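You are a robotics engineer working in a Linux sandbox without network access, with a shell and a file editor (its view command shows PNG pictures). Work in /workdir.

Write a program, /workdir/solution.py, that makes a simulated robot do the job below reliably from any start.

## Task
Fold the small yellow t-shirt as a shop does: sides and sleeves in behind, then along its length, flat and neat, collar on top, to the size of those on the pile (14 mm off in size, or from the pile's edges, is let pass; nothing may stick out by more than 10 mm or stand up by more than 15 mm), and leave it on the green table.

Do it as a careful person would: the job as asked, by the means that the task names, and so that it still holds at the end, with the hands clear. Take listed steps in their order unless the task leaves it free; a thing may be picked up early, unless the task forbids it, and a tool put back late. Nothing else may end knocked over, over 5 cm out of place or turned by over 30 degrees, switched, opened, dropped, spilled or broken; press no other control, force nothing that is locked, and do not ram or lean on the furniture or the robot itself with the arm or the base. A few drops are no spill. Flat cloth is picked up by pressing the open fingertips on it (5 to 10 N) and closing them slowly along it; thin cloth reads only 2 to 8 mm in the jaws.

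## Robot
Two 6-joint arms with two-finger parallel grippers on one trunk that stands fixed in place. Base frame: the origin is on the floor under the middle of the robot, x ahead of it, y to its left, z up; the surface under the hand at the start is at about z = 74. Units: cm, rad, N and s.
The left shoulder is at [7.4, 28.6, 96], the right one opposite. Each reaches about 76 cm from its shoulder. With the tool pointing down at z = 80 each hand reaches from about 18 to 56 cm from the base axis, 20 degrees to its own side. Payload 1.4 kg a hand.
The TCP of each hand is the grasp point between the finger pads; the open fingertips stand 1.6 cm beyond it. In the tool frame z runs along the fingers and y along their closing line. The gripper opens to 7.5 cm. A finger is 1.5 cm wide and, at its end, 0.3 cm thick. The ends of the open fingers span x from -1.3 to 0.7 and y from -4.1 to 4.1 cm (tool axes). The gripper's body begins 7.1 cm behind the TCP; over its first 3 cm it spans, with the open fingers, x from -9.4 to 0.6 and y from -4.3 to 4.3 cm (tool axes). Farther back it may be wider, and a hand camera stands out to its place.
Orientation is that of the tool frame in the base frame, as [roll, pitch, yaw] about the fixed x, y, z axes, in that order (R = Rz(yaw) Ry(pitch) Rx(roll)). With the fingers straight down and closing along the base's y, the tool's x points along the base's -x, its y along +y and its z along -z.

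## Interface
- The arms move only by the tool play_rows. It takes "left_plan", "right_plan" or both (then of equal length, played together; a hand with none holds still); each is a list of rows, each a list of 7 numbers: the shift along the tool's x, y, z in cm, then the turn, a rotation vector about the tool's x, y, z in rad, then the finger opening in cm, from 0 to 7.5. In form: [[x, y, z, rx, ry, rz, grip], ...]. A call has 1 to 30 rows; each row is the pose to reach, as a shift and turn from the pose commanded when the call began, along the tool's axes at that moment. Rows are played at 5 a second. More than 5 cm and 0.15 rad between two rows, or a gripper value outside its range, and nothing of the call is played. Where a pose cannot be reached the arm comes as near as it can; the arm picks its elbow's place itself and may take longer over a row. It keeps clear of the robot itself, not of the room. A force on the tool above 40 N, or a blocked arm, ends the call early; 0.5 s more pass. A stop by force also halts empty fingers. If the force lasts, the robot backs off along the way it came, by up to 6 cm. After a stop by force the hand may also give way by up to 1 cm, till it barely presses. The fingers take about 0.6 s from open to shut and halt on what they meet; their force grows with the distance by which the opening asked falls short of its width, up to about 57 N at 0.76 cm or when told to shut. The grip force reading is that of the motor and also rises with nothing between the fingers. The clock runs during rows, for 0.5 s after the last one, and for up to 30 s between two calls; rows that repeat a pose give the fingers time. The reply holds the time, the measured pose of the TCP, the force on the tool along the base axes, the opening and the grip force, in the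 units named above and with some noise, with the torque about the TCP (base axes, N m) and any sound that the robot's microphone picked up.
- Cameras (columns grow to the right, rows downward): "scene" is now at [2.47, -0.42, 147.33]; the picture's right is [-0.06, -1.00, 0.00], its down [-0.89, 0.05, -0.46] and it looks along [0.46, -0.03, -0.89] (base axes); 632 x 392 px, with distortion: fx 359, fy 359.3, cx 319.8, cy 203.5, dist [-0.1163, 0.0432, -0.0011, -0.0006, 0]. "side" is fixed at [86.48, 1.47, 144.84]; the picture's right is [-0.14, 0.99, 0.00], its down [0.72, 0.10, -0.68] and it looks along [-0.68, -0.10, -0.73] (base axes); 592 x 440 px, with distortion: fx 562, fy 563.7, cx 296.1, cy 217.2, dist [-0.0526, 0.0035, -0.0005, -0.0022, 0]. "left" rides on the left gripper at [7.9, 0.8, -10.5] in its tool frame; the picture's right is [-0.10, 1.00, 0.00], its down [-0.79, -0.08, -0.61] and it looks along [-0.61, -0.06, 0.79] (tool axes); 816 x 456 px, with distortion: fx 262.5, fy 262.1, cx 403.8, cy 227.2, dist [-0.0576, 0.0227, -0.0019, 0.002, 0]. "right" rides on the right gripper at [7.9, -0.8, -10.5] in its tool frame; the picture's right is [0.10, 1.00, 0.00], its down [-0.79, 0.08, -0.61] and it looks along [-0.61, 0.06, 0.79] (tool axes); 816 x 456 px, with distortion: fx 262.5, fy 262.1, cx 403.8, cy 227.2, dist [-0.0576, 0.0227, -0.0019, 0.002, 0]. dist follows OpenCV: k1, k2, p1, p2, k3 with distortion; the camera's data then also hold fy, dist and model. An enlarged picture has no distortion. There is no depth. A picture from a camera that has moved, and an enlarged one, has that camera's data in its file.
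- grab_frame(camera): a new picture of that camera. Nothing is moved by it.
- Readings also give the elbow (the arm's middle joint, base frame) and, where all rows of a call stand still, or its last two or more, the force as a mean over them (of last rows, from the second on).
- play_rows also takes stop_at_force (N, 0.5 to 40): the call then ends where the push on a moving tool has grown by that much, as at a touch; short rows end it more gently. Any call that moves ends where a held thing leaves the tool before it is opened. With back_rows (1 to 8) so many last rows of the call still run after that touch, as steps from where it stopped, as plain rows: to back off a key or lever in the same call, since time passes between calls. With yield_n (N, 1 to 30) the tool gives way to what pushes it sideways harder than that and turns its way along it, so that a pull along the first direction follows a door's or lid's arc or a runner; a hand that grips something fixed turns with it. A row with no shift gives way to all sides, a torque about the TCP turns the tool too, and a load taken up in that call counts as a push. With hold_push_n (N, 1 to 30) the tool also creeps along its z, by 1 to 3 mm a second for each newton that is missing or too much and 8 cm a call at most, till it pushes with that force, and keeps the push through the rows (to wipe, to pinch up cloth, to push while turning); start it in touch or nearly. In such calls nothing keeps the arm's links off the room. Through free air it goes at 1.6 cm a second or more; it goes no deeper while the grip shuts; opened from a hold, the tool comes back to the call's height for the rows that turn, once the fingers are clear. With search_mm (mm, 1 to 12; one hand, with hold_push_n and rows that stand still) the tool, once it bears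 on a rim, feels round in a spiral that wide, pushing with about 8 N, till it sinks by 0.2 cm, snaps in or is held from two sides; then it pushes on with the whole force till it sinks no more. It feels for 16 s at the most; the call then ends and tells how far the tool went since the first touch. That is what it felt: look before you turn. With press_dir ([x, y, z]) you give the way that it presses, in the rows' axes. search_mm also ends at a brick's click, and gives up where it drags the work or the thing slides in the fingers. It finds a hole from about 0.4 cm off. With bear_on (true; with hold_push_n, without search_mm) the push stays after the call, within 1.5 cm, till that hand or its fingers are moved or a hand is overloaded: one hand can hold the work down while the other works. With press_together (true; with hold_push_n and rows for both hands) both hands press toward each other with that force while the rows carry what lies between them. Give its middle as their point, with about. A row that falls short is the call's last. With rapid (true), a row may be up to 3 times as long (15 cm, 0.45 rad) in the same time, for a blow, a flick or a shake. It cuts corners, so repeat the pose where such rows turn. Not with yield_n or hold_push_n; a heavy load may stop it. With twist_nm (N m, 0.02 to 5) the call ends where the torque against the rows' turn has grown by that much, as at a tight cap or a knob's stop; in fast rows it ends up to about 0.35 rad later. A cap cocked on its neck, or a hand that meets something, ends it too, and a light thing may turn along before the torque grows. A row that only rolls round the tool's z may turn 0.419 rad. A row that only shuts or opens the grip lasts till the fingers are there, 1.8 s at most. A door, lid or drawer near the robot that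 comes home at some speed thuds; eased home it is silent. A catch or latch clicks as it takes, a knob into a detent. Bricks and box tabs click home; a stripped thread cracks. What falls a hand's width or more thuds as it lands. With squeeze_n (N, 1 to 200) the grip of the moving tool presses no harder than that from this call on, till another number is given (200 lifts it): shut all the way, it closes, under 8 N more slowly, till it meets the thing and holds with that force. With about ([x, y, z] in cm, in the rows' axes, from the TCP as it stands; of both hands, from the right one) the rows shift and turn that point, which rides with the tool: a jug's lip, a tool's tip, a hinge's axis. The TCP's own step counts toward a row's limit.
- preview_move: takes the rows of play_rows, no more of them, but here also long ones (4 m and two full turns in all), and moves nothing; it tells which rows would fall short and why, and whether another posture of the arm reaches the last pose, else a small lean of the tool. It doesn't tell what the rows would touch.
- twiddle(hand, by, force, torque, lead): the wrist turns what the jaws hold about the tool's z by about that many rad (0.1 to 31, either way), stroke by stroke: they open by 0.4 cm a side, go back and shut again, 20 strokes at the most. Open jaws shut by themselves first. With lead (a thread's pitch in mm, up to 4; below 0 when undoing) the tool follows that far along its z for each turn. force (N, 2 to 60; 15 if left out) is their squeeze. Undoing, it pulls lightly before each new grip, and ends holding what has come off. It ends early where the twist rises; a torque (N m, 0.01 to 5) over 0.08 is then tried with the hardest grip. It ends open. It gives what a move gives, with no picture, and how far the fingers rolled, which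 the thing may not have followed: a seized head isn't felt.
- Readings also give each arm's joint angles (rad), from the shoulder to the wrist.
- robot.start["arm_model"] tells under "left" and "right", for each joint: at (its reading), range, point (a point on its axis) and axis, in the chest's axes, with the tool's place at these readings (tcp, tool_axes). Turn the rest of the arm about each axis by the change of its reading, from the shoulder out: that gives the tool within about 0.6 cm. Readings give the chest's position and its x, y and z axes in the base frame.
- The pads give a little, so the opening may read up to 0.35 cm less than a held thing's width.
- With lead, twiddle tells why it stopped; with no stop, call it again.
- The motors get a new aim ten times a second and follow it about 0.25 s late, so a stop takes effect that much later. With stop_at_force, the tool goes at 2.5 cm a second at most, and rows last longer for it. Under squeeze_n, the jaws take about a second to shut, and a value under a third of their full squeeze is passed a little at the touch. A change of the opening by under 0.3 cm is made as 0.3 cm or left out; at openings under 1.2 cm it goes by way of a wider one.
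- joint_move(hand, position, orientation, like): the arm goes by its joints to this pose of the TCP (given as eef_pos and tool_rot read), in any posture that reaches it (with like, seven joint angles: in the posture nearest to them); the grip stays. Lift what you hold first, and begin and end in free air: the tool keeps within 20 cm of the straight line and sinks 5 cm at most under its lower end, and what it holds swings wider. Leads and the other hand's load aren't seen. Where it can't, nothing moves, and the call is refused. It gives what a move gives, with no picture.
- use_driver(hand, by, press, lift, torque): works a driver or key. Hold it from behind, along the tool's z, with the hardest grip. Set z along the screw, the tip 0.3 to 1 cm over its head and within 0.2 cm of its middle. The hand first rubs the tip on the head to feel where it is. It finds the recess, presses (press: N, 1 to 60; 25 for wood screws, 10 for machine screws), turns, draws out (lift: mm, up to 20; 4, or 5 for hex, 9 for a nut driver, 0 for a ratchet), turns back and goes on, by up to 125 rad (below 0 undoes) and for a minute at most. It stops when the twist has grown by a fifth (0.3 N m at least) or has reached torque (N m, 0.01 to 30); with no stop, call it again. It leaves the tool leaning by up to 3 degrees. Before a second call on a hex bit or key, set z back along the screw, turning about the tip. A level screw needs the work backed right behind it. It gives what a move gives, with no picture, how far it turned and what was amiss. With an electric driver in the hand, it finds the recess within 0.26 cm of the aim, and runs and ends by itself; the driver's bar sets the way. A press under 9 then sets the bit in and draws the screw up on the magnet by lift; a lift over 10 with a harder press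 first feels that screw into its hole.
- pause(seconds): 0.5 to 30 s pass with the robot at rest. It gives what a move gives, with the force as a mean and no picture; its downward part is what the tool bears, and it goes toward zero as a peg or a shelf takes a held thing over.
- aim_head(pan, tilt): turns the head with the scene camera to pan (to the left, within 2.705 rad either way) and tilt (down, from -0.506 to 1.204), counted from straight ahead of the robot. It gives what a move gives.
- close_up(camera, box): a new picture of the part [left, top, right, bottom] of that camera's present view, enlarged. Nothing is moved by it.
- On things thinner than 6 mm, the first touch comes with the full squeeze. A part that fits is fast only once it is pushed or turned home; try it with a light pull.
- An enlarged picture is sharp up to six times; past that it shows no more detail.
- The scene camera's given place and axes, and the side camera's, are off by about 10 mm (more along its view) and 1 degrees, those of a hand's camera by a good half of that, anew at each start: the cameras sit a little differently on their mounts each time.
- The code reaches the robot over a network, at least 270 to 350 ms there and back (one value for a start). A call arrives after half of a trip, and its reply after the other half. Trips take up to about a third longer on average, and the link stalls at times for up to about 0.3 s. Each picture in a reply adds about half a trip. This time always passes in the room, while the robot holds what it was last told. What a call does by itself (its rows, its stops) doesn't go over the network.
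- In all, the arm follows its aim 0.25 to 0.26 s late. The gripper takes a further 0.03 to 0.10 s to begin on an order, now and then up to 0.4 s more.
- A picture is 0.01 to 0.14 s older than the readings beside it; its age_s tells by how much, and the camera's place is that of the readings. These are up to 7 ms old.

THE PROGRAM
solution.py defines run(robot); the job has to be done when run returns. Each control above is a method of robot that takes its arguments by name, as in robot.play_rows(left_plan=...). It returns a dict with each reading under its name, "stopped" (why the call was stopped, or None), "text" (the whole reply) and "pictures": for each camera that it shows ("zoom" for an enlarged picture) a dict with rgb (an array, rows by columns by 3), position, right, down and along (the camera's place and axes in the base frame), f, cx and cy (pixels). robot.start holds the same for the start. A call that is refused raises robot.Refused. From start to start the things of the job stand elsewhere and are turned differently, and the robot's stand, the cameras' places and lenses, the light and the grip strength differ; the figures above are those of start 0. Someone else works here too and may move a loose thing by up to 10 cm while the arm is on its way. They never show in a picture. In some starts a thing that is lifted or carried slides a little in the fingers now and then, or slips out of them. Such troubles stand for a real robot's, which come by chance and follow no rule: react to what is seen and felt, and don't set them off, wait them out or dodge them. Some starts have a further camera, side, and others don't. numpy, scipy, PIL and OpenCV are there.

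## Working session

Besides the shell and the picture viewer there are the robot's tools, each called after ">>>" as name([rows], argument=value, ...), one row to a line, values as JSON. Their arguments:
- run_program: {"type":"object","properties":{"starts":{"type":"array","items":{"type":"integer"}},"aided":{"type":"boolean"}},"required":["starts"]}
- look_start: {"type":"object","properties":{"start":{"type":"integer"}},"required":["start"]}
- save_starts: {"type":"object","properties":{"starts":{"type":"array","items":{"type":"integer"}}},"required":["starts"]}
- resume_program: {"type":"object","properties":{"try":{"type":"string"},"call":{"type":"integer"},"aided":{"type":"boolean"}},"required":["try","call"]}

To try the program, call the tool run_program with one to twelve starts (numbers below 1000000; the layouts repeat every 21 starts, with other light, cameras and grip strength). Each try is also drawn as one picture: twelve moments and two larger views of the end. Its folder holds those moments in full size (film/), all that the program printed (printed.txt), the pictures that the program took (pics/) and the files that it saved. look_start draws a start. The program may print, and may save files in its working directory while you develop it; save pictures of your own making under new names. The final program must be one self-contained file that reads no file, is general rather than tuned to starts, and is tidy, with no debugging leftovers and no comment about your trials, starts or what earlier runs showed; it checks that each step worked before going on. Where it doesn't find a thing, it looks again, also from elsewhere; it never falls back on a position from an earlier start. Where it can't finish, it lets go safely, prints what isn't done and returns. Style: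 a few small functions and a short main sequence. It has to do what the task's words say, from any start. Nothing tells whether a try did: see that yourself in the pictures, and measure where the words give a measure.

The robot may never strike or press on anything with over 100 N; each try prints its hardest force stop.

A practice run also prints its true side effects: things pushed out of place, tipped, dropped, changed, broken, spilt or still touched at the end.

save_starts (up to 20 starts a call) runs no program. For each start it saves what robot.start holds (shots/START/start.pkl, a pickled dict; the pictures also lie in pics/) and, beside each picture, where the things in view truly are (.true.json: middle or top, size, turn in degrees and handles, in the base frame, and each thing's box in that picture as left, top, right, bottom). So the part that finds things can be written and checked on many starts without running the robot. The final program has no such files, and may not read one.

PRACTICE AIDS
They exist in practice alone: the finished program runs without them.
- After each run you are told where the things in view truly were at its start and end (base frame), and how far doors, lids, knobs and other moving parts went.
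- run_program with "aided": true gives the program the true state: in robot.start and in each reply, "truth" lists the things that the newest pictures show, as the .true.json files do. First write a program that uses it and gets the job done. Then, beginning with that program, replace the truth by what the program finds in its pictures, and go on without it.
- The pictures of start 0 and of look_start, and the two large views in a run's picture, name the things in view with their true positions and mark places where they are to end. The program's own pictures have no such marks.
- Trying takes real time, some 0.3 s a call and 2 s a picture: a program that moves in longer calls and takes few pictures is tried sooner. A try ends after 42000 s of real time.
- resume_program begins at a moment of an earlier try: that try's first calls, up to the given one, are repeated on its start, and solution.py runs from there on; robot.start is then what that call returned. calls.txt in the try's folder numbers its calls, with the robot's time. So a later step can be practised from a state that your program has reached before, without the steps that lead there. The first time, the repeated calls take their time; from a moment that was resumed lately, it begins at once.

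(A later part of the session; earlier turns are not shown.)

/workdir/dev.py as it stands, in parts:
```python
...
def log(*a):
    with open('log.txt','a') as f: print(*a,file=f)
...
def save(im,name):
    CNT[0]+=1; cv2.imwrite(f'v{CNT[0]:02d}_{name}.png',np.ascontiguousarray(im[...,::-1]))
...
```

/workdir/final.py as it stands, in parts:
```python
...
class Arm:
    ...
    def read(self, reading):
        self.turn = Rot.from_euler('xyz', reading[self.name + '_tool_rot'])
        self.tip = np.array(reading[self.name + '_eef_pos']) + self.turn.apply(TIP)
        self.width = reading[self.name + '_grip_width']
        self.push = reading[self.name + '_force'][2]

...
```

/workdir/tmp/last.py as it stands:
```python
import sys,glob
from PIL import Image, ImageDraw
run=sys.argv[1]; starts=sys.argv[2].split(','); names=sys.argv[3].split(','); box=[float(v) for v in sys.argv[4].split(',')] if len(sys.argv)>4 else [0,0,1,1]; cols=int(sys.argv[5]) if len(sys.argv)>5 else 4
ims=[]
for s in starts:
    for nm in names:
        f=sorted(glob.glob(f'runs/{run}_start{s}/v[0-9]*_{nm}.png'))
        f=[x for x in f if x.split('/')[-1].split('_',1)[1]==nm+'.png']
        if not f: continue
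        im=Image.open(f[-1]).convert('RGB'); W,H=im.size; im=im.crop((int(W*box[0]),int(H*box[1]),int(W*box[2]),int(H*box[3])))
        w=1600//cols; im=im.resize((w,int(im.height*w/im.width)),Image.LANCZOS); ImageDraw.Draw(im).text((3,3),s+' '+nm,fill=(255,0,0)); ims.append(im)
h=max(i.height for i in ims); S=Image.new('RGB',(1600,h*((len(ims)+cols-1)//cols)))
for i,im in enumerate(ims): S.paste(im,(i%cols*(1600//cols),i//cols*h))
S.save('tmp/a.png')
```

View /workdir/tmp/a.png

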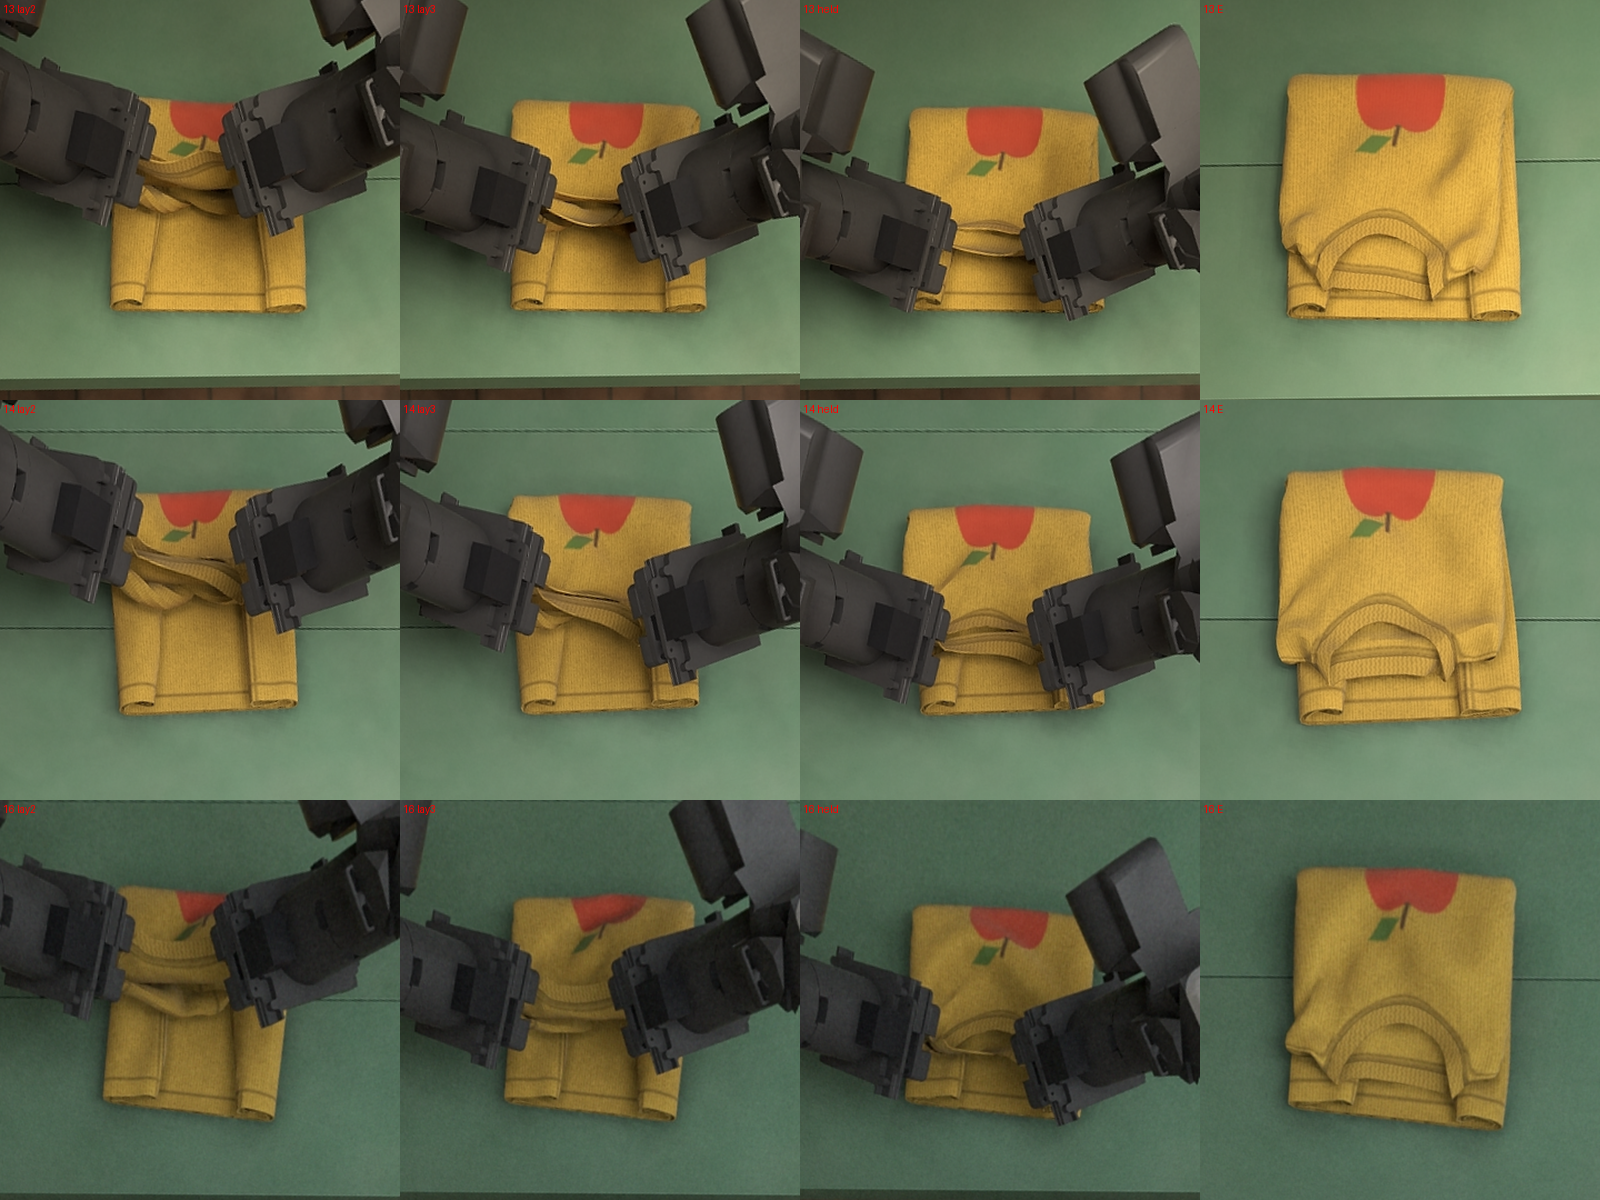

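```bash
cd /workdir; grep -E "sight|UPSET|^FOLD|SLIDE|tipv" runs/021_start18/log.txt | cut -c1-130; echo; sed -n '/INJECT/,$p' runs/021_start19/log.txt | grep -E "sight|UPSET|AT |SLIDE|TRY|LOOK" | cut -c1-130 | head -60
```

```text
   tipv left [-7.45  0.03 12.88]
   sight left  at [32.88 -0.44 85.14] off [-3.58 -1.7  -0.02] turn [ 1.  -1.2  1.4] q 0.99 n 704
   tipv right [-6.93  0.81 12.34]
   sight right  at [ 39.75 -10.37  88.57] off [-3.7  -1.16  0.29] turn [ 2.5 -5.7 -1.2] q 1.0 n 655
SLIDE [31.46 -9.   -0.03] to [ 27.37 -12.9   -0.  ] by [13 -3] tilt 0.1
   sight right  at [ 44.82 -12.02  78.96] off [-3.64 -1.28  0.05] turn [ 2.1 -5.8 -1. ] q 1.0 n 781
FOLD -1 [0.1 0.5]
   sight right  at [55.46 -7.93 85.71] off [-2.27 -0.32  2.83] turn [ 4.3 -8.1 -1.4] q 1.0 n 633
   sight right  at [ 52.89 -36.59  76.86] off [-3.12 -2.49  0.61] turn [ 0.2 -6.5 -0.9] q 0.93 n 630
   sight right TOUCH at [ 53.4  -34.21  74.07] off [-4.3  -2.48  0.16] turn [ 1.3 -5.4 -2.7] q 0.99 n 388
SLIDE [ 28.58 -13.35  -0.  ] to [ 27.97 -28.97   0.27] by [14.2  0.7] tilt 0.1
   sight right  at [ 42.13 -13.55  75.98] off [-3.15 -1.1   0.  ] turn [ 0.5 -5.8 -1. ] q 1.0 n 601
FOLD 1 [0.15 0.3 ]
   sight right  at [ 56.46 -27.66  85.09] off [-0.45 -2.97  2.06] turn [  1.8 -10.5  -0.3] q 0.97 n 533
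   sight right  at [42.61  1.06 77.73] off [-4.14 -0.97  0.4 ] turn [ 2.4 -5.7 -1.9] q 0.89 n 645
UPSET the shirt is not where it was seen
FOLD 1 [0.15 0.3 ]
   sight right  at [ 53.57 -25.45  83.55] off [-0.72 -2.67  2.61] turn [  1.3 -11.9  -1.1] q 0.94 n 642
   sight right  at [42.78  0.6  76.67] off [-3.92 -1.05  0.44] turn [ 2.  -6.1 -2.7] q 0.82 n 664
UPSET the shirt is not where it was seen
FOLD 1 [0.15 0.3 ]
   sight right  at [ 53.13 -25.91  82.65] off [-1.33 -2.69  2.45] turn [  0.7 -10.9  -1.4] q 0.97 n 628
   sight right  at [43.35  0.46 76.92] off [-3.93 -0.89  0.54] turn [ 1.8 -6.  -2.6] q 0.83 n 658
   sight right TOUCH at [45.81 -1.28 74.2 ] off [-4.17 -1.08  0.48] turn [ 1.4 -5.8 -0.6] q 1.0 n 457
SLIDE [ 28.95 -28.9    0.3 ] to [27.   -0.12  0.01] by [15.7  0. ] tilt 0.1
   sight right  at [ 44.45 -22.95  76.06] off [-1.11 -1.24 -0.22] turn [-0.1 -8.3 -1.4] q 1.0 n 493
   sight left  at [40.7  11.66 85.54] off [-3.77 -1.97  0.1 ] turn [ 3.  -0.9  1.9] q 0.88 n 589
   sight right  at [38.12 -9.13 86.55] off [-3.56 -0.67  1.27] turn [-0.1 -5.  -2.3] q 0.98 n 477
   sight left  at [63.65  1.33 78.23] off [-2.41 -1.3  -0.38] turn [-0.3 -0.5  3.7] q 0.87 n 482
   sight right  at [ 58.34 -13.44  79.2 ] off [-3.6  -1.43  0.95] turn [-1.  -6.  -2.5] q 0.95 n 449
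   sight right  at [39.26 -2.11 81.83] off [-3.4  -0.95 -0.65] turn [ 3.2 -3.9 -1.4] q 0.78 n 594

UPSET the cloth slipped from the fingers
LOOK 2 0.7 [35.92 -4.57  0.16]
   AT S2 [35.92 -4.57  0.16] pile -37.1
SLIDE [35.92 -4.57  0.16] to [27.08 -1.54  0.1 ] by [15.  0.] tilt 0.25
   sight right  at [50.77 -2.46 79.41] off [ 0.57 -0.88 -0.91] turn [-5.3  3.   0.7] q 0.95 n 480
LOOK 2 0.67 [28.5  -0.89  0.08]
   AT S3 [28.5  -0.89  0.08] pile -37.1
   sight left  at [41.51 10.13 85.58] off [1.64 0.19 0.12] turn [ 6.2 -0.1 -4.4] q 0.75 n 597
   sight right  at [ 41.52 -11.22  85.12] off [ 1.23 -0.48 -0.9 ] turn [-4.7  3.8  0.3] q 0.83 n 563
   sight left  at [61.93  8.34 78.66] off [ 1.76  0.73 -0.14] turn [ 6.7  0.5 -4.9] q 0.89 n 375
   sight right  at [59.77 -3.22 76.87] off [ 1.53  0.57 -2.8 ] turn [-6.4  3.5  0.4] q 0.73 n 299
   TRY 0 ['left']
   sight right  at [59.46 -1.45 77.87] off [ 1.21  2.88 -3.98] turn [-6.3  1.   4.1] q 0.67 n 326
   TRY 1 ['left']
   sight right  at [59.56 -2.83 78.37] off [ 1.28  3.79 -4.2 ] turn [-7.3  0.7  4.6] q 0.66 n 299
   TRY 2 ['left']
UPSET the fingers caught no cloth
LOOK 2 0.75 [29.18  0.05  0.05]
   AT S4 [29.18  0.05  0.05] pile -37.1
   sight left  at [41.03 10.87 85.77] off [1.8  0.31 0.23] turn [ 6.4 -0.  -5. ] q 0.77 n 582
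   sight right  at [ 40.82 -15.    88.02] off [ 1.48  0.03 -1.1 ] turn [-3.7  3.6  0.9] q 0.8 n 462
UPSET the shirt is not where it was seen
LOOK 2 0.75 [29.19  0.04  0.05]
   AT S5 [29.19  0.04  0.05] pile -37.1
   sight left  at [41.25 11.15 85.33] off [1.91 0.27 0.18] turn [ 6.2 -0.1 -5.1] q 0.8 n 580
   sight right  at [ 40.57 -14.66  87.7 ] off [ 1.18  0.09 -1.28] turn [-3.5  3.3  0.5] q 0.8 n 473
UPSET the shirt is not where it was seen
LOOK 2 0.75 [29.19  0.05  0.05]
   AT S6 [29.19  0.05  0.05] pile -37.1
   sight left  at [41.16 11.19 85.44] off [1.89 0.3  0.17] turn [ 6.1 -0.  -4.9] q 0.79 n 586
   sight right  at [ 40.93 -14.66  87.95] off [ 1.41  0.03 -1.15] turn [-3.7  3.6  0.8] q 0.8 n 475
UPSET the shirt is not where it was seen
LOOK 2 0.75 [29.19  0.05  0.05]
   AT S7 [29.19  0.05  0.05] pile -37.1
   sight left  at [40.98 11.29 85.28] off [1.84 0.24 0.14] turn [ 6.1 -0.1 -4.8] q 0.8 n 581
   sight right  at [ 40.62 -14.73  87.7 ] off [ 1.42  0.2  -1.12] turn [-3.7  3.6  0.8] q 0.8 n 469
UPSET the shirt is not where it was seen
LOOK 2 0.75 [29.2   0.04  0.05]
   AT S8 [29.2   0.04  0.05] pile -37.1
   sight left  at [41.14 11.14 85.51] off [1.88 0.27 0.14] turn [ 6.1 -0.1 -5. ] q 0.77 n 584
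   sight right  at [ 40.51 -14.85  87.81] off [ 1.15  0.1  -1.24] turn [-3.5  3.3  0.5] q 0.81 n 469
UPSET the shirt is not where it was seen
LOOK 2 0.75 [29.19  0.04  0.05]
   AT S9 [29.19  0.04  0.05] pile -37.1
   sight left  at [41.1  11.2  85.36] off [1.78 0.32 0.16] turn [ 6.2 -0.2 -4.6] q 0.8 n 592
   sight right  at [ 40.57 -14.98  87.66] off [ 1.22  0.09 -1.22] turn [-3.6  3.4  0.5] q 0.8 n 457
UPSET the shirt is not where it was seen
LOOK 2 0.75 [29.2   0.06  0.05]
   AT S10 [29.2   0.06  0.05] pile -37.1
   sight left  at [41.21 11.13 85.43] off [1.86 0.3  0.22] turn [ 6.2 -0.1 -5.1] q 0.78 n 594
   sight right  at [ 40.7  -14.9   87.77] off [ 1.41  0.11 -1.09] turn [-3.6  3.5  0.7] q 0.81 n 469
UPSET the shirt is not where it was seen
```

```bash
cd /workdir; ls runs/021_start11/v* runs/021_start1/v* runs/021_start7/v* runs/021_start19/v* runs/021_start15/v* | tr '\n' ' ' | sed 's/runs\/021_start//g'; python3 - <<'E'
from PIL import Image, ImageDraw
import glob
L=[('11','F2'),('11','F3'),('1','H2'),('1','H3'),('7','S2'),('7','S4'),('19','S2'),('19','S3'),('19','S4'),('15','S2'),('15','S3')]
ims=[]
for s,n in L:
    f=glob.glob(f'runs/021_start{s}/v*_{n}.png')
    if f:
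        im=Image.open(f[0]).convert('RGB').resize((320,320)); ImageDraw.Draw(im).text((3,3),s+' '+n,fill=(255,0,0)); ims.append(im)
S=Image.new('RGB',(1600,320*((len(ims)+4)//5)))
for i,im in enumerate(ims): S.paste(im,(i%5*320,i//5*320))
S.save('tmp/a.png')
E
```

```text
1/v01_F0.png 1/v02_F1.png 1/v03_H0.png 1/v04_H0_side.png 1/v05_H1.png 1/v06_slipped.png 1/v07_H2.png 11/v01_F0.png 11/v02_F1.png 11/v03_slipped.png 11/v04_F2.png 15/v01_F0.png 15/v02_F1.png 15/v03_H0.png 15/v04_H0_side.png 15/v05_H1.png 15/v06_S0.png 15/v07_S0_side.png 15/v08_S1.png 15/v09_dra1.png 15/v10_slipped.png 15/v11_S2.png 15/v12_S3.png 15/v13_dra2.png 15/v14_lay1.png 15/v15_lay2.png 15/v16_lay3.png 15/v17_lay4.png 15/v18_held.png 15/v19_E0.png 15/v20_E.png 15/v21_E_side.png 15/v22_E1.png 15/v23_P.png 15/v24_P_side.png 19/v01_F0.png 19/v02_H0.png 19/v03_H0_side.png 19/v04_H1.png 19/v05_S0.png 19/v06_S0_side.png 19/v07_S1.png 19/v08_dra1.png 19/v09_slipped.png 19/v10_S2.png 19/v11_S3.png 19/v12_S4.png 19/v13_S5.png 19/v14_S6.png 19/v15_S7.png 19/v16_S8.png 19/v17_S9.png 19/v18_S10.png 7/v01_F0.png 7/v02_F1.png 7/v03_H0.png 7/v04_H0_side.png 7/v05_H1.png 7/v06_S0.png 7/v07_S0_side.png 7/v08_S1.png 7/v09_dra1.png 7/v10_slipped.png 7/v11_S2.png 7/v12_S3.png 7/v13_S4.png 7/v14_dra2.png 7/v15_lay1.png 7/v16_lay2.png 7/v17_lay3.png 7/v18_lay4.png 7/v19_held.png 7/v20_E0.png 7/v21_E.png 7/v22_E_side.png 7/v23_E1.png 7/v24_P.png 7/v25_P_side.png 
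```

View /workdir/tmp/a.png

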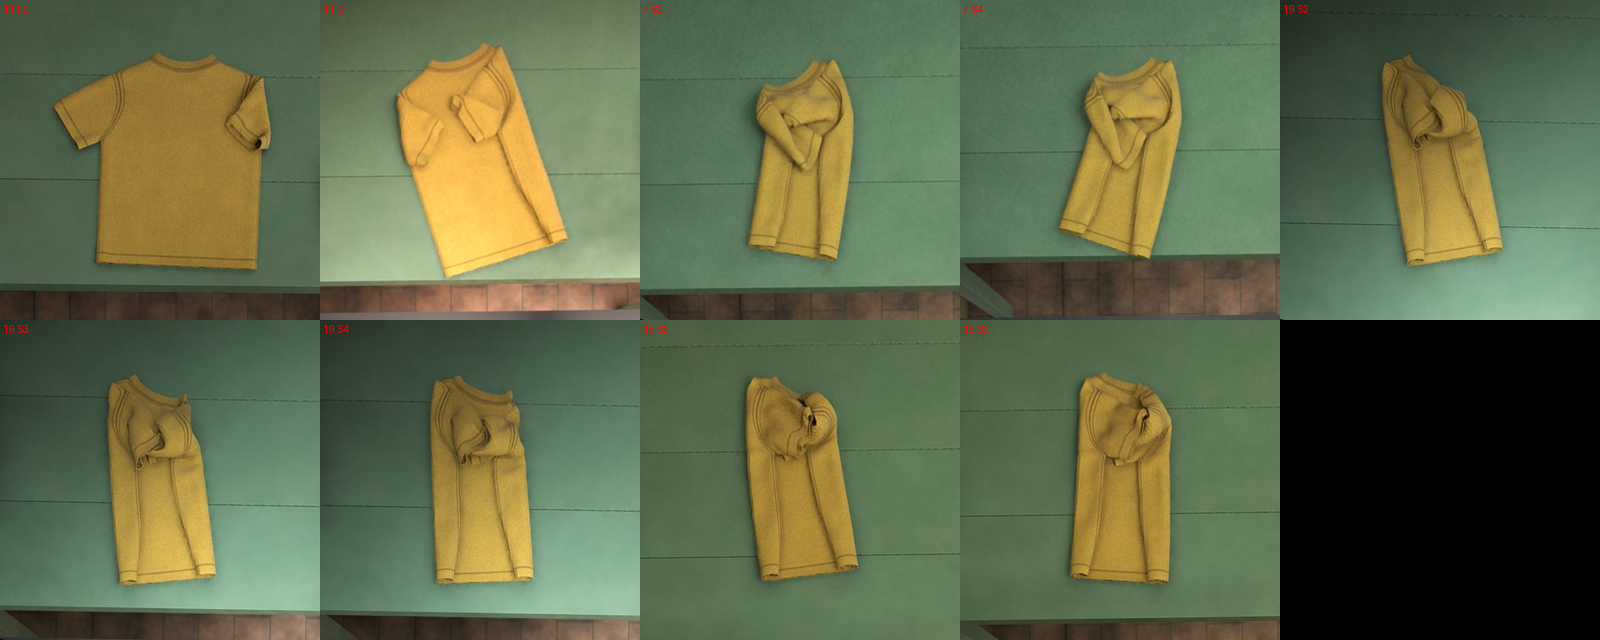

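```bash
cd /workdir; cat > tmp/land.py <<'E'
import re,glob,sys,numpy as np
np.set_printoptions(precision=1,suppress=True)
vec=lambda s:np.array([float(v) for v in s.split()])
R=[]
for r in sys.argv[1].split(','):
  for d in sorted(glob.glob(f'runs/{r}_start*'),key=lambda d:int(d.split('start')[1])):
    L=open(d+'/log.txt').read()
    for m in re.finditer(r'FOLD (-?1) \[(.*?)\]\n(.*?)(?=LOOK|\Z)',L,re.S):
        b=m.group(3); S=re.findall(r'sight right (TOUCH)? ?at \[(.*?)\] off \[(.*?)\] turn \[(.*?)\] q (\S+)',b); H=re.findall(r'HELD (\S+) (\S+) z (\S+) line (\S+)',b)
        if len(S)<3 or not H: continue
        at=re.findall(r'AT \w+ \[(.*?)\]',L[:m.start()])[-1]; h=vec(at)[2]; u=np.array([np.cos(h),np.sin(h),0]); v=np.array([-u[1],u[0],0])
        l,p=vec(S[0][2]),vec(S[1][2]); dd=l-p; need=float(H[-1][0])+(float(H[-1][3])-7.6)*0.55
        R.append((int(m.group(1)),dd@u,dd@v,dd[2],need))
        print(d[5:].ljust(12),m.group(1).rjust(2),'land-pick',np.array([dd@u,dd@v,dd[2]]),'dturn',vec(S[0][3])-vec(S[1][3]),'need',round(need,1),'n',len(H))
R=np.array(R)
for s in(-1,1):
    Q=R[R[:,0]==s]; print(s,len(Q),'mean',Q.mean(0),'sd',Q.std(0),'slope',np.polyfit(Q[:,1],Q[:,4],1),'r',np.corrcoef(Q[:,1],Q[:,4])[0,1].round(2))
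E
python3 tmp/land.py 019,020,021
```

```text
019_start0   -1 land-pick [-0.1  0.4  0. ] dturn [-0.1  0.3 -0.1] need 1.8 n 3
019_start0    1 land-pick [ 0.  -1.   0.1] dturn [-0.1 -0.8 -0.5] need 2.3 n 3
019_start1   -1 land-pick [-0.1 -0.   0.1] dturn [0.3 0.1 0.8] need 1.6 n 3
019_start1    1 land-pick [-0.1 -0.8  0.5] dturn [ 0.8  0.3 -0.3] need 2.9 n 6
019_start3   -1 land-pick [ 0.1 -0.8 -0.5] dturn [-1.1 -0.4  0.6] need 1.7 n 3
019_start3    1 land-pick [-0.1  0.1  0.6] dturn [1.9 1.4 0. ] need 3.9 n 6
019_start5   -1 land-pick [ 0.3 -1.  -0.1] dturn [-2.2 -1.4  0.3] need 1.7 n 3
019_start5    1 land-pick [-0.7  0.4 -0.3] dturn [ 3.2  0.5 -0.3] need 1.3 n 3
019_start6   -1 land-pick [0.4 0.5 0. ] dturn [-0.7  0.1 -0.4] need 1.7 n 3
019_start6    1 land-pick [ 0.1 -1.  -0.3] dturn [ 1.6 -1.8 -0.9] need 2.4 n 4
019_start7   -1 land-pick [-0.4  0.5  0.2] dturn [ 0.7 -1.4  0.1] need 1.7 n 3
019_start7    1 land-pick [ 0.2 -1.3 -0.3] dturn [0.2 0.7 0.1] need 3.6 n 6
019_start10  -1 land-pick [ 0.1  0.4 -0.1] dturn [-1.2  0.7 -0.5] need 1.6 n 3
019_start10   1 land-pick [ 0.5 -1.  -0.2] dturn [ 2.  -1.3 -0.7] need 1.9 n 4
019_start11  -1 land-pick [ 0.3 -0.2  0.3] dturn [-0.7 -0.9 -0.1] need 1.9 n 3
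019_start11   1 land-pick [ 0.1 -1.  -0.7] dturn [ 1.6 -0.1 -0.2] need 2.9 n 4
019_start13  -1 land-pick [-0.4  0.2 -0.1] dturn [0.  0.1 0.3] need 1.7 n 3
019_start13   1 land-pick [ 0.5 -1.1  0.1] dturn [0.5 0.3 0. ] need 3.7 n 6
019_start15  -1 land-pick [ 0.1 -0.9 -0.3] dturn [-2.4 -0.9  0.2] need 0.5 n 2
019_start15   1 land-pick [0.2 0.4 0.6] dturn [ 2.4  0.5 -0.1] need 2.9 n 4
019_start17  -1 land-pick [ 0.4 -1.6 -0.1] dturn [-3.  -1.4 -0.3] need 1.7 n 3
019_start17   1 land-pick [-0.1  0.9  0. ] dturn [ 4.3  1.3 -0.3] need 3.2 n 6
019_start19  -1 land-pick [ 1.1 -1.3 -0. ] dturn [-3.7 -1.  -0.2] need 1.7 n 3
019_start19   1 land-pick [-0.5  0.8  0.3] dturn [ 2.2  1.9 -1.1] need 3.5 n 6
020_start0   -1 land-pick [-0.   0.3  0.1] dturn [-0.1  0.3 -0.1] need 1.6 n 3
020_start0    1 land-pick [ 0.  -1.   0.1] dturn [ 0.2 -0.7 -0.3] need 2.2 n 3
020_start2   -1 land-pick [-0.3 -0.8 -0.2] dturn [-1.9 -0.8  0.8] need 1.4 n 3
020_start2    1 land-pick [0.4 0.4 0.8] dturn [ 2.2  0.5 -0.7] need 2.8 n 4
020_start3   -1 land-pick [ 0.1 -0.8 -0.4] dturn [-1.  -0.3  0.8] need 1.8 n 3
020_start3    1 land-pick [ 0.  -0.   0.5] dturn [ 2.4 -0.3 -0.6] need 1.9 n 3
020_start4   -1 land-pick [-0.5 -0.   0.1] dturn [0.  0.5 0.5] need 0.7 n 2
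020_start4    1 land-pick [ 0.8 -0.7  0.1] dturn [ 1.  -0.4  0. ] need 3.2 n 4
020_start8   -1 land-pick [ 0.1 -0.4 -0.4] dturn [-2.2  0.4  0.4] need 1.4 n 3
020_start8    1 land-pick [-0.  -0.   0.5] dturn [ 1.6 -1.2 -0.8] need 2.4 n 3
020_start9   -1 land-pick [-0.3 -0.3 -0.2] dturn [-1.2  0.6  0.4] need 1.8 n 3
020_start9    1 land-pick [ 0.5 -0.4  0.5] dturn [ 1.3 -0.3 -0.3] need 3.2 n 6
020_start12  -1 land-pick [ 0.5 -0.5 -0.2] dturn [-2.5 -0.7 -0.5] need 1.8 n 3
020_start12   1 land-pick [ 0.2 -0.  -0.5] dturn [ 2.5 -0.6 -0.4] need 2.5 n 5
020_start14  -1 land-pick [ 0.  -0.1 -0.1] dturn [-1.1 -0.9 -0.1] need 0.9 n 3
020_start14   1 land-pick [ 0.3 -0.5  0.3] dturn [ 2.3 -0.2 -0.4] need 3.3 n 6
020_start16  -1 land-pick [ 0.4 -0.3  0.1] dturn [-3.   0.3 -0.4] need 2.0 n 3
020_start17  -1 land-pick [ 0.5 -1.4 -0.2] dturn [-3.  -1.6  0. ] need 1.9 n 3
020_start17   1 land-pick [0.  1.  0.1] dturn [ 3.3  0.6 -0.8] need 2.6 n 4
020_start18  -1 land-pick [0.4 2.1 2.1] dturn [ 4.  -1.  -0.2] need 3.2 n 5
020_start18   1 land-pick [ 1.6 -2.9  0.6] dturn [-2.2 -4.5  0.7] need 4.3 n 2
020_start19  -1 land-pick [ 1.1 -1.2 -0.2] dturn [-3.4 -0.7 -0.1] need 0.7 n 3
020_start19   1 land-pick [-0.4  1.   0.4] dturn [ 2.7  0.2 -0.9] need 2.3 n 3
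021_start1   -1 land-pick [-0.3  0.2  0.1] dturn [ 0.1 -0.1  0.6] need 1.8 n 3
021_start3   -1 land-pick [ 0.  -0.8 -0.5] dturn [-1.  -0.4  0.7] need 1.6 n 3
021_start3    1 land-pick [ 0.2 -0.3  0.5] dturn [ 2.6  0.4 -0.4] need 1.8 n 3
021_start6   -1 land-pick [0.4 0.4 0.2] dturn [-0.6  0.1 -0.3] need 1.7 n 2
021_start6    1 land-pick [ 0.  -1.2 -0.3] dturn [ 0.3 -0.4 -0.2] need 1.8 n 3
021_start7   -1 land-pick [-0.4  0.5  0.2] dturn [ 0.7 -1.1  0.1] need 1.6 n 3
021_start7    1 land-pick [ 0.1 -1.6 -0. ] dturn [1.  0.3 0.2] need 2.0 n 3
021_start10  -1 land-pick [-0.2  0.1 -0.2] dturn [-1.   0.9 -0.6] need 1.2 n 2
021_start10   1 land-pick [ 0.2 -0.8 -0.4] dturn [ 1.5 -1.1 -0.8] need 1.8 n 3
021_start13  -1 land-pick [-0.4  0.3 -0. ] dturn [0.1 0.4 0.5] need 1.7 n 2
021_start13   1 land-pick [ 0.3 -1.2  0.4] dturn [ 0.8  0.  -0.1] need 1.4 n 2
021_start14  -1 land-pick [-0.1  0.  -0.1] dturn [-1.2 -0.8  0. ] need 0.0 n 1
021_start14   1 land-pick [-0.  -0.6  0.4] dturn [ 1.6  0.3 -0.2] need 2.2 n 3
021_start15  -1 land-pick [ 0.1 -0.9 -0.4] dturn [-2.1 -0.8  0.2] need 0.6 n 2
021_start15   1 land-pick [0.2 0.6 0.8] dturn [ 2.1  0.4 -0.7] need 1.6 n 3
021_start16  -1 land-pick [ 0.4 -0.5 -0. ] dturn [-2.7  0.5 -0.3] need 1.9 n 3
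021_start16   1 land-pick [-0.3 -0.4  0.2] dturn [ 1.  -0.5 -1. ] need 2.0 n 3
021_start18  -1 land-pick [0.8 2.2 2.2] dturn [ 4.1 -1.6 -0.5] need 3.9 n 5
021_start18   1 land-pick [ 1.9 -2.5  1.9] dturn [-1.1 -4.9  1.2] need 4.8 n 6
021_start19  -1 land-pick [ 1.  -1.3 -0.1] dturn [-3.5 -0.9 -0.2] need 1.5 n 3
021_start19   1 land-pick [-0.3  0.9  0. ] dturn [ 1.8  0.5 -1.5] need 1.2 n 3
-1 35 mean [-1.   0.1 -0.2  0.   1.6] sd [0.  0.4 0.8 0.6 0.7] slope [0.4 1.5] r 0.26
1 33 mean [ 1.   0.2 -0.4  0.2  2.6] sd [0.  0.5 0.9 0.5 0.9] slope [1.  2.4] r 0.6
```

```bash
cd /workdir; cat tmp/rs.py; ls runs/021_start18/pics | grep -v json | tr '\n' ' ' | cut -c1-900; grep -E "SURVEY" runs/021_start*/log.txt; sed -n '/^FOLD -1/,/HELD/p' runs/021_start18/log.txt | cut -c1-140
```

```text
import sys,json,numpy as np,cv2
sys.path.insert(0,'/workdir'); import final as S
from scipy.spatial.transform import Rotation as Rot
np.set_printoptions(precision=2,suppress=True)
def load(d,n):
    j=json.load(open(f'{d}/pics/{n}.json')); p={k:(np.array(v) if isinstance(v,list) else v) for k,v in j.items()}; p['rgb']=cv2.imread(f'{d}/pics/{n}.png')[...,::-1].copy(); return p
000_left.png 000_right.png 000_scene.png 000_side.png 003_scene.png 004_zoom.png 006_scene.png 007_zoom.png 009_left.png 013_right.png 016_right.png 025_scene.png 026_zoom.png 028_right.png 031_right.png 034_right.png 039_zoom.png 043_zoom.png 045_zoom.png 049_zoom.png 051_zoom.png 053_zoom.png 060_scene.png 061_zoom.png 062_zoom.png 065_right.png 074_scene.png 075_zoom.png 077_right.png 080_right.png 084_scene.png 085_zoom.png 087_right.png 090_right.png 094_scene.png 095_zoom.png 097_right.png 100_right.png 103_right.png 108_zoom.png 112_zoom.png 115_zoom.png 118_zoom.png 121_zoom.png 123_zoom.png 125_zoom.png 131_scene.png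 132_zoom.png 133_zoom.png 135_right.png 145_scene.png 146_zoom.png 148_left.png 149_right.png 152_left.png 153_right.png 161_zoom.png 164_zoom.png 166_zoom.png 168_zoom.png 171_zoom.png 173_zoom.png 176_scene.png 177_zoom.png 178_zoom.png 179_zoom.png 181_right.png 
runs/021_start1/log.txt:SURVEY 1.0 [ 0.92 -0.18 -1.26] [0.76 0.46 1.01]
runs/021_start10/log.txt:SURVEY 1.0 [ 2.2  -0.71 -2.24] [0.26 0.02 0.15]
runs/021_start11/log.txt:SURVEY 1.0 [-1.42  0.21  1.31] [-0.23 -1.27 -1.08]
runs/021_start13/log.txt:SURVEY 1.0 [-0.54  0.11  0.74] [-0.46 -0.21 -0.09]
runs/021_start14/log.txt:SURVEY 1.0 [-0.8   0.09  1.04] [ 0.1  -1.03  0.17]
runs/021_start15/log.txt:SURVEY 1.0 [-0.24 -0.01  0.26] [ 0.67 -1.43  0.24]
runs/021_start16/log.txt:SURVEY 1.0 [-1.36  0.24  1.58] [ 0.49 -0.64  0.7 ]
runs/021_start18/log.txt:SURVEY 1.0 [-2.58  0.26  2.48] [ 0.31 -1.38  0.77]
runs/021_start19/log.txt:SURVEY 1.0 [-0.08  0.04  0.15] [-0.69  0.01 -0.19]
runs/021_start3/log.txt:SURVEY 1.0 [ 0.49 -0.05 -0.66] [ 0.01  0.33 -0.01]
runs/021_start6/log.txt:SURVEY 1.0 [-1.25  0.16  1.23] [ 0.36 -1.05 -0.34]
runs/021_start7/log.txt:SURVEY 1.0 [-0.06 -0.01  0.09] [ 0.42 -0.03  0.14]
FOLD -1 [0.1 0.5]
[35s/253] fold_side r tip [54.08 -8.89 82.93] F [0.0, -0.3, 0.0] w 3.98
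   sight right  at [55.46 -7.93 85.71] off [-2.27 -0.32  2.83] turn [ 4.3 -8.1 -1.4] q 1.0 n 633
[38s/262] press r tip [ 53.74 -34.43  79.08] F [-1.9, 1.0, 0.3] w 3.98
   sight right  at [ 52.89 -36.59  76.86] off [-3.12 -2.49  0.61] turn [ 0.2 -6.5 -0.9] q 0.93 n 630
[40s/269] touch r tip [ 54.1  -34.46  75.69] F [0.4, 0.6, 0.4] w 3.98
[42s/300] touch r tip [ 54.58 -34.22  74.53] F [-4.1, -0.2, 5.5] w 3.98
   sight right TOUCH at [ 53.4  -34.21  74.07] off [-4.3  -2.48  0.16] turn [ 1.3 -5.4 -2.7] q 0.99 n 388
   MISS [ 0.53 -0.05 -0.  ]
[45s/383] pinch r tip [ 55.24 -31.56  74.42] F [-1.9, -0.9, 4.6] w 0.22
[46s/418] pinch r tip [ 54.84 -31.66  75.26] F [0.1, -0.1, -1.0] w 0.22
   TRY 0 ['right']
   PICK 25.46 19.26
[48s/466] fold_side r tip [ 51.93 -22.44  81.81] F [-1.2, -0.9, -0.2] w 0.22
   track [ 0.13 -0.58  0.  ] 1.0
[50s/518] fold_side r tip [ 52.18 -12.85  80.54] F [-2.0, -0.7, -0.3] w 0.22
[52s/546] fold_side r tip [ 54.   -11.98  78.61] F [-1.9, -0.9, 0.4] w 0.22
   track [0.03 0.01 0.  ] 0.97
   prof [10.4 10.2  9.9  9.5  9.3  9.   9.   8.4]
   HELD 0.16 2.62 z 4.6 line 10.44
```

```bash
cd /workdir; cat ids.py; grep -h "LOOK 3" runs/02[01]_start*/log.txt | awk '{printf "%s ",$3}'; echo; grep "LOOK 3" runs/021_start{7,15}/log.txt; grep -h "LOOK [012]" runs/021_start{16,18,14,10,3,13,6}/log.txt | awk '{printf "%s:%s ",$2,$3}'; python3 tmp/last.py 021 3,18 E_side,P_side 0.1,0.1,0.9,0.9 4
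```

```text
IDS={(35.89, 24.5): 3, (34.77, 18.98): 184, (26.81, 5.77): 8, (32.88, 7.31): 5, (30.74, 12.9): 17, (35.91, 16.41): 79, (36.35, 15.75): 9, (26.49, 7.7): 2, (26.31, 6.64): 11, (36.34, 15.93): 13, (26.74, 6.84): 6, (30.5, 13.5): 163, (33.79, 21.43): 14, (35.36, 17.88): 19, (34.17, 20.1): 205, (34.04, 19.97): 100, (30.74, 13.03): 268, (36.32, 23.1): 142, (34.92, 18.66): 7, (26.79, 6.34): 0, (28.55, 17.18): 121, (33.08, 21.51): 226, (25.7, 8.82): 10, (33.12, 21.88): 18, (34.76, 18.84): 15, (28.65, 17.05): 58, (35.77, 16.73): 37, (34.96, 18.9): 12, (35.92, 16.34): 16, (26.38, 6.72): 4, (32.2, 8.74): 1, (32.62, 22.22): 247}
def start_id(robot): return IDS[tuple(robot.start['left_eef_pos'][:2])]
0.92 0.89 0.71 0.76 0.92 0.91 0.72 0.63 0.89 0.84 0.76 0.77 0.89 0.75 0.7 0.75 0.89 0.81 0.84 0.91 0.88 0.81 0.91 0.9 0.83 0.78 0.45 0.46 0.92 0.92 0.71 0.78 0.91 0.91 0.9 0.9 0.34 0.55 
runs/021_start7/log.txt:LOOK 3 0.34 [32.68 -3.63 -0.34]
runs/021_start7/log.txt:LOOK 3 0.55 [ 35.29 -14.19   1.09]
runs/021_start15/log.txt:LOOK 3 0.45 [35.64 -4.3  -0.09]
runs/021_start15/log.txt:LOOK 3 0.46 [35.43 -4.53 -0.07]
0:1.0 0:1.0 1:1.0 1:1.0 2:1.0 2:1.0 0:1.0 0:1.0 1:1.0 1:1.0 1:1.0 1:1.0 2:0.91 2:0.88 0:1.0 0:1.0 1:1.0 1:1.0 2:1.0 2:0.9 0:1.0 0:1.0 1:1.0 1:1.0 2:1.0 2:1.0 0:1.0 0:1.0 1:1.0 1:1.0 2:1.0 2:1.0 0:1.0 0:1.0 1:1.0 1:1.0 2:1.0 2:0.87 0:1.0 0:1.0 1:1.0 1:1.0 2:1.0 2:1.0 
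```

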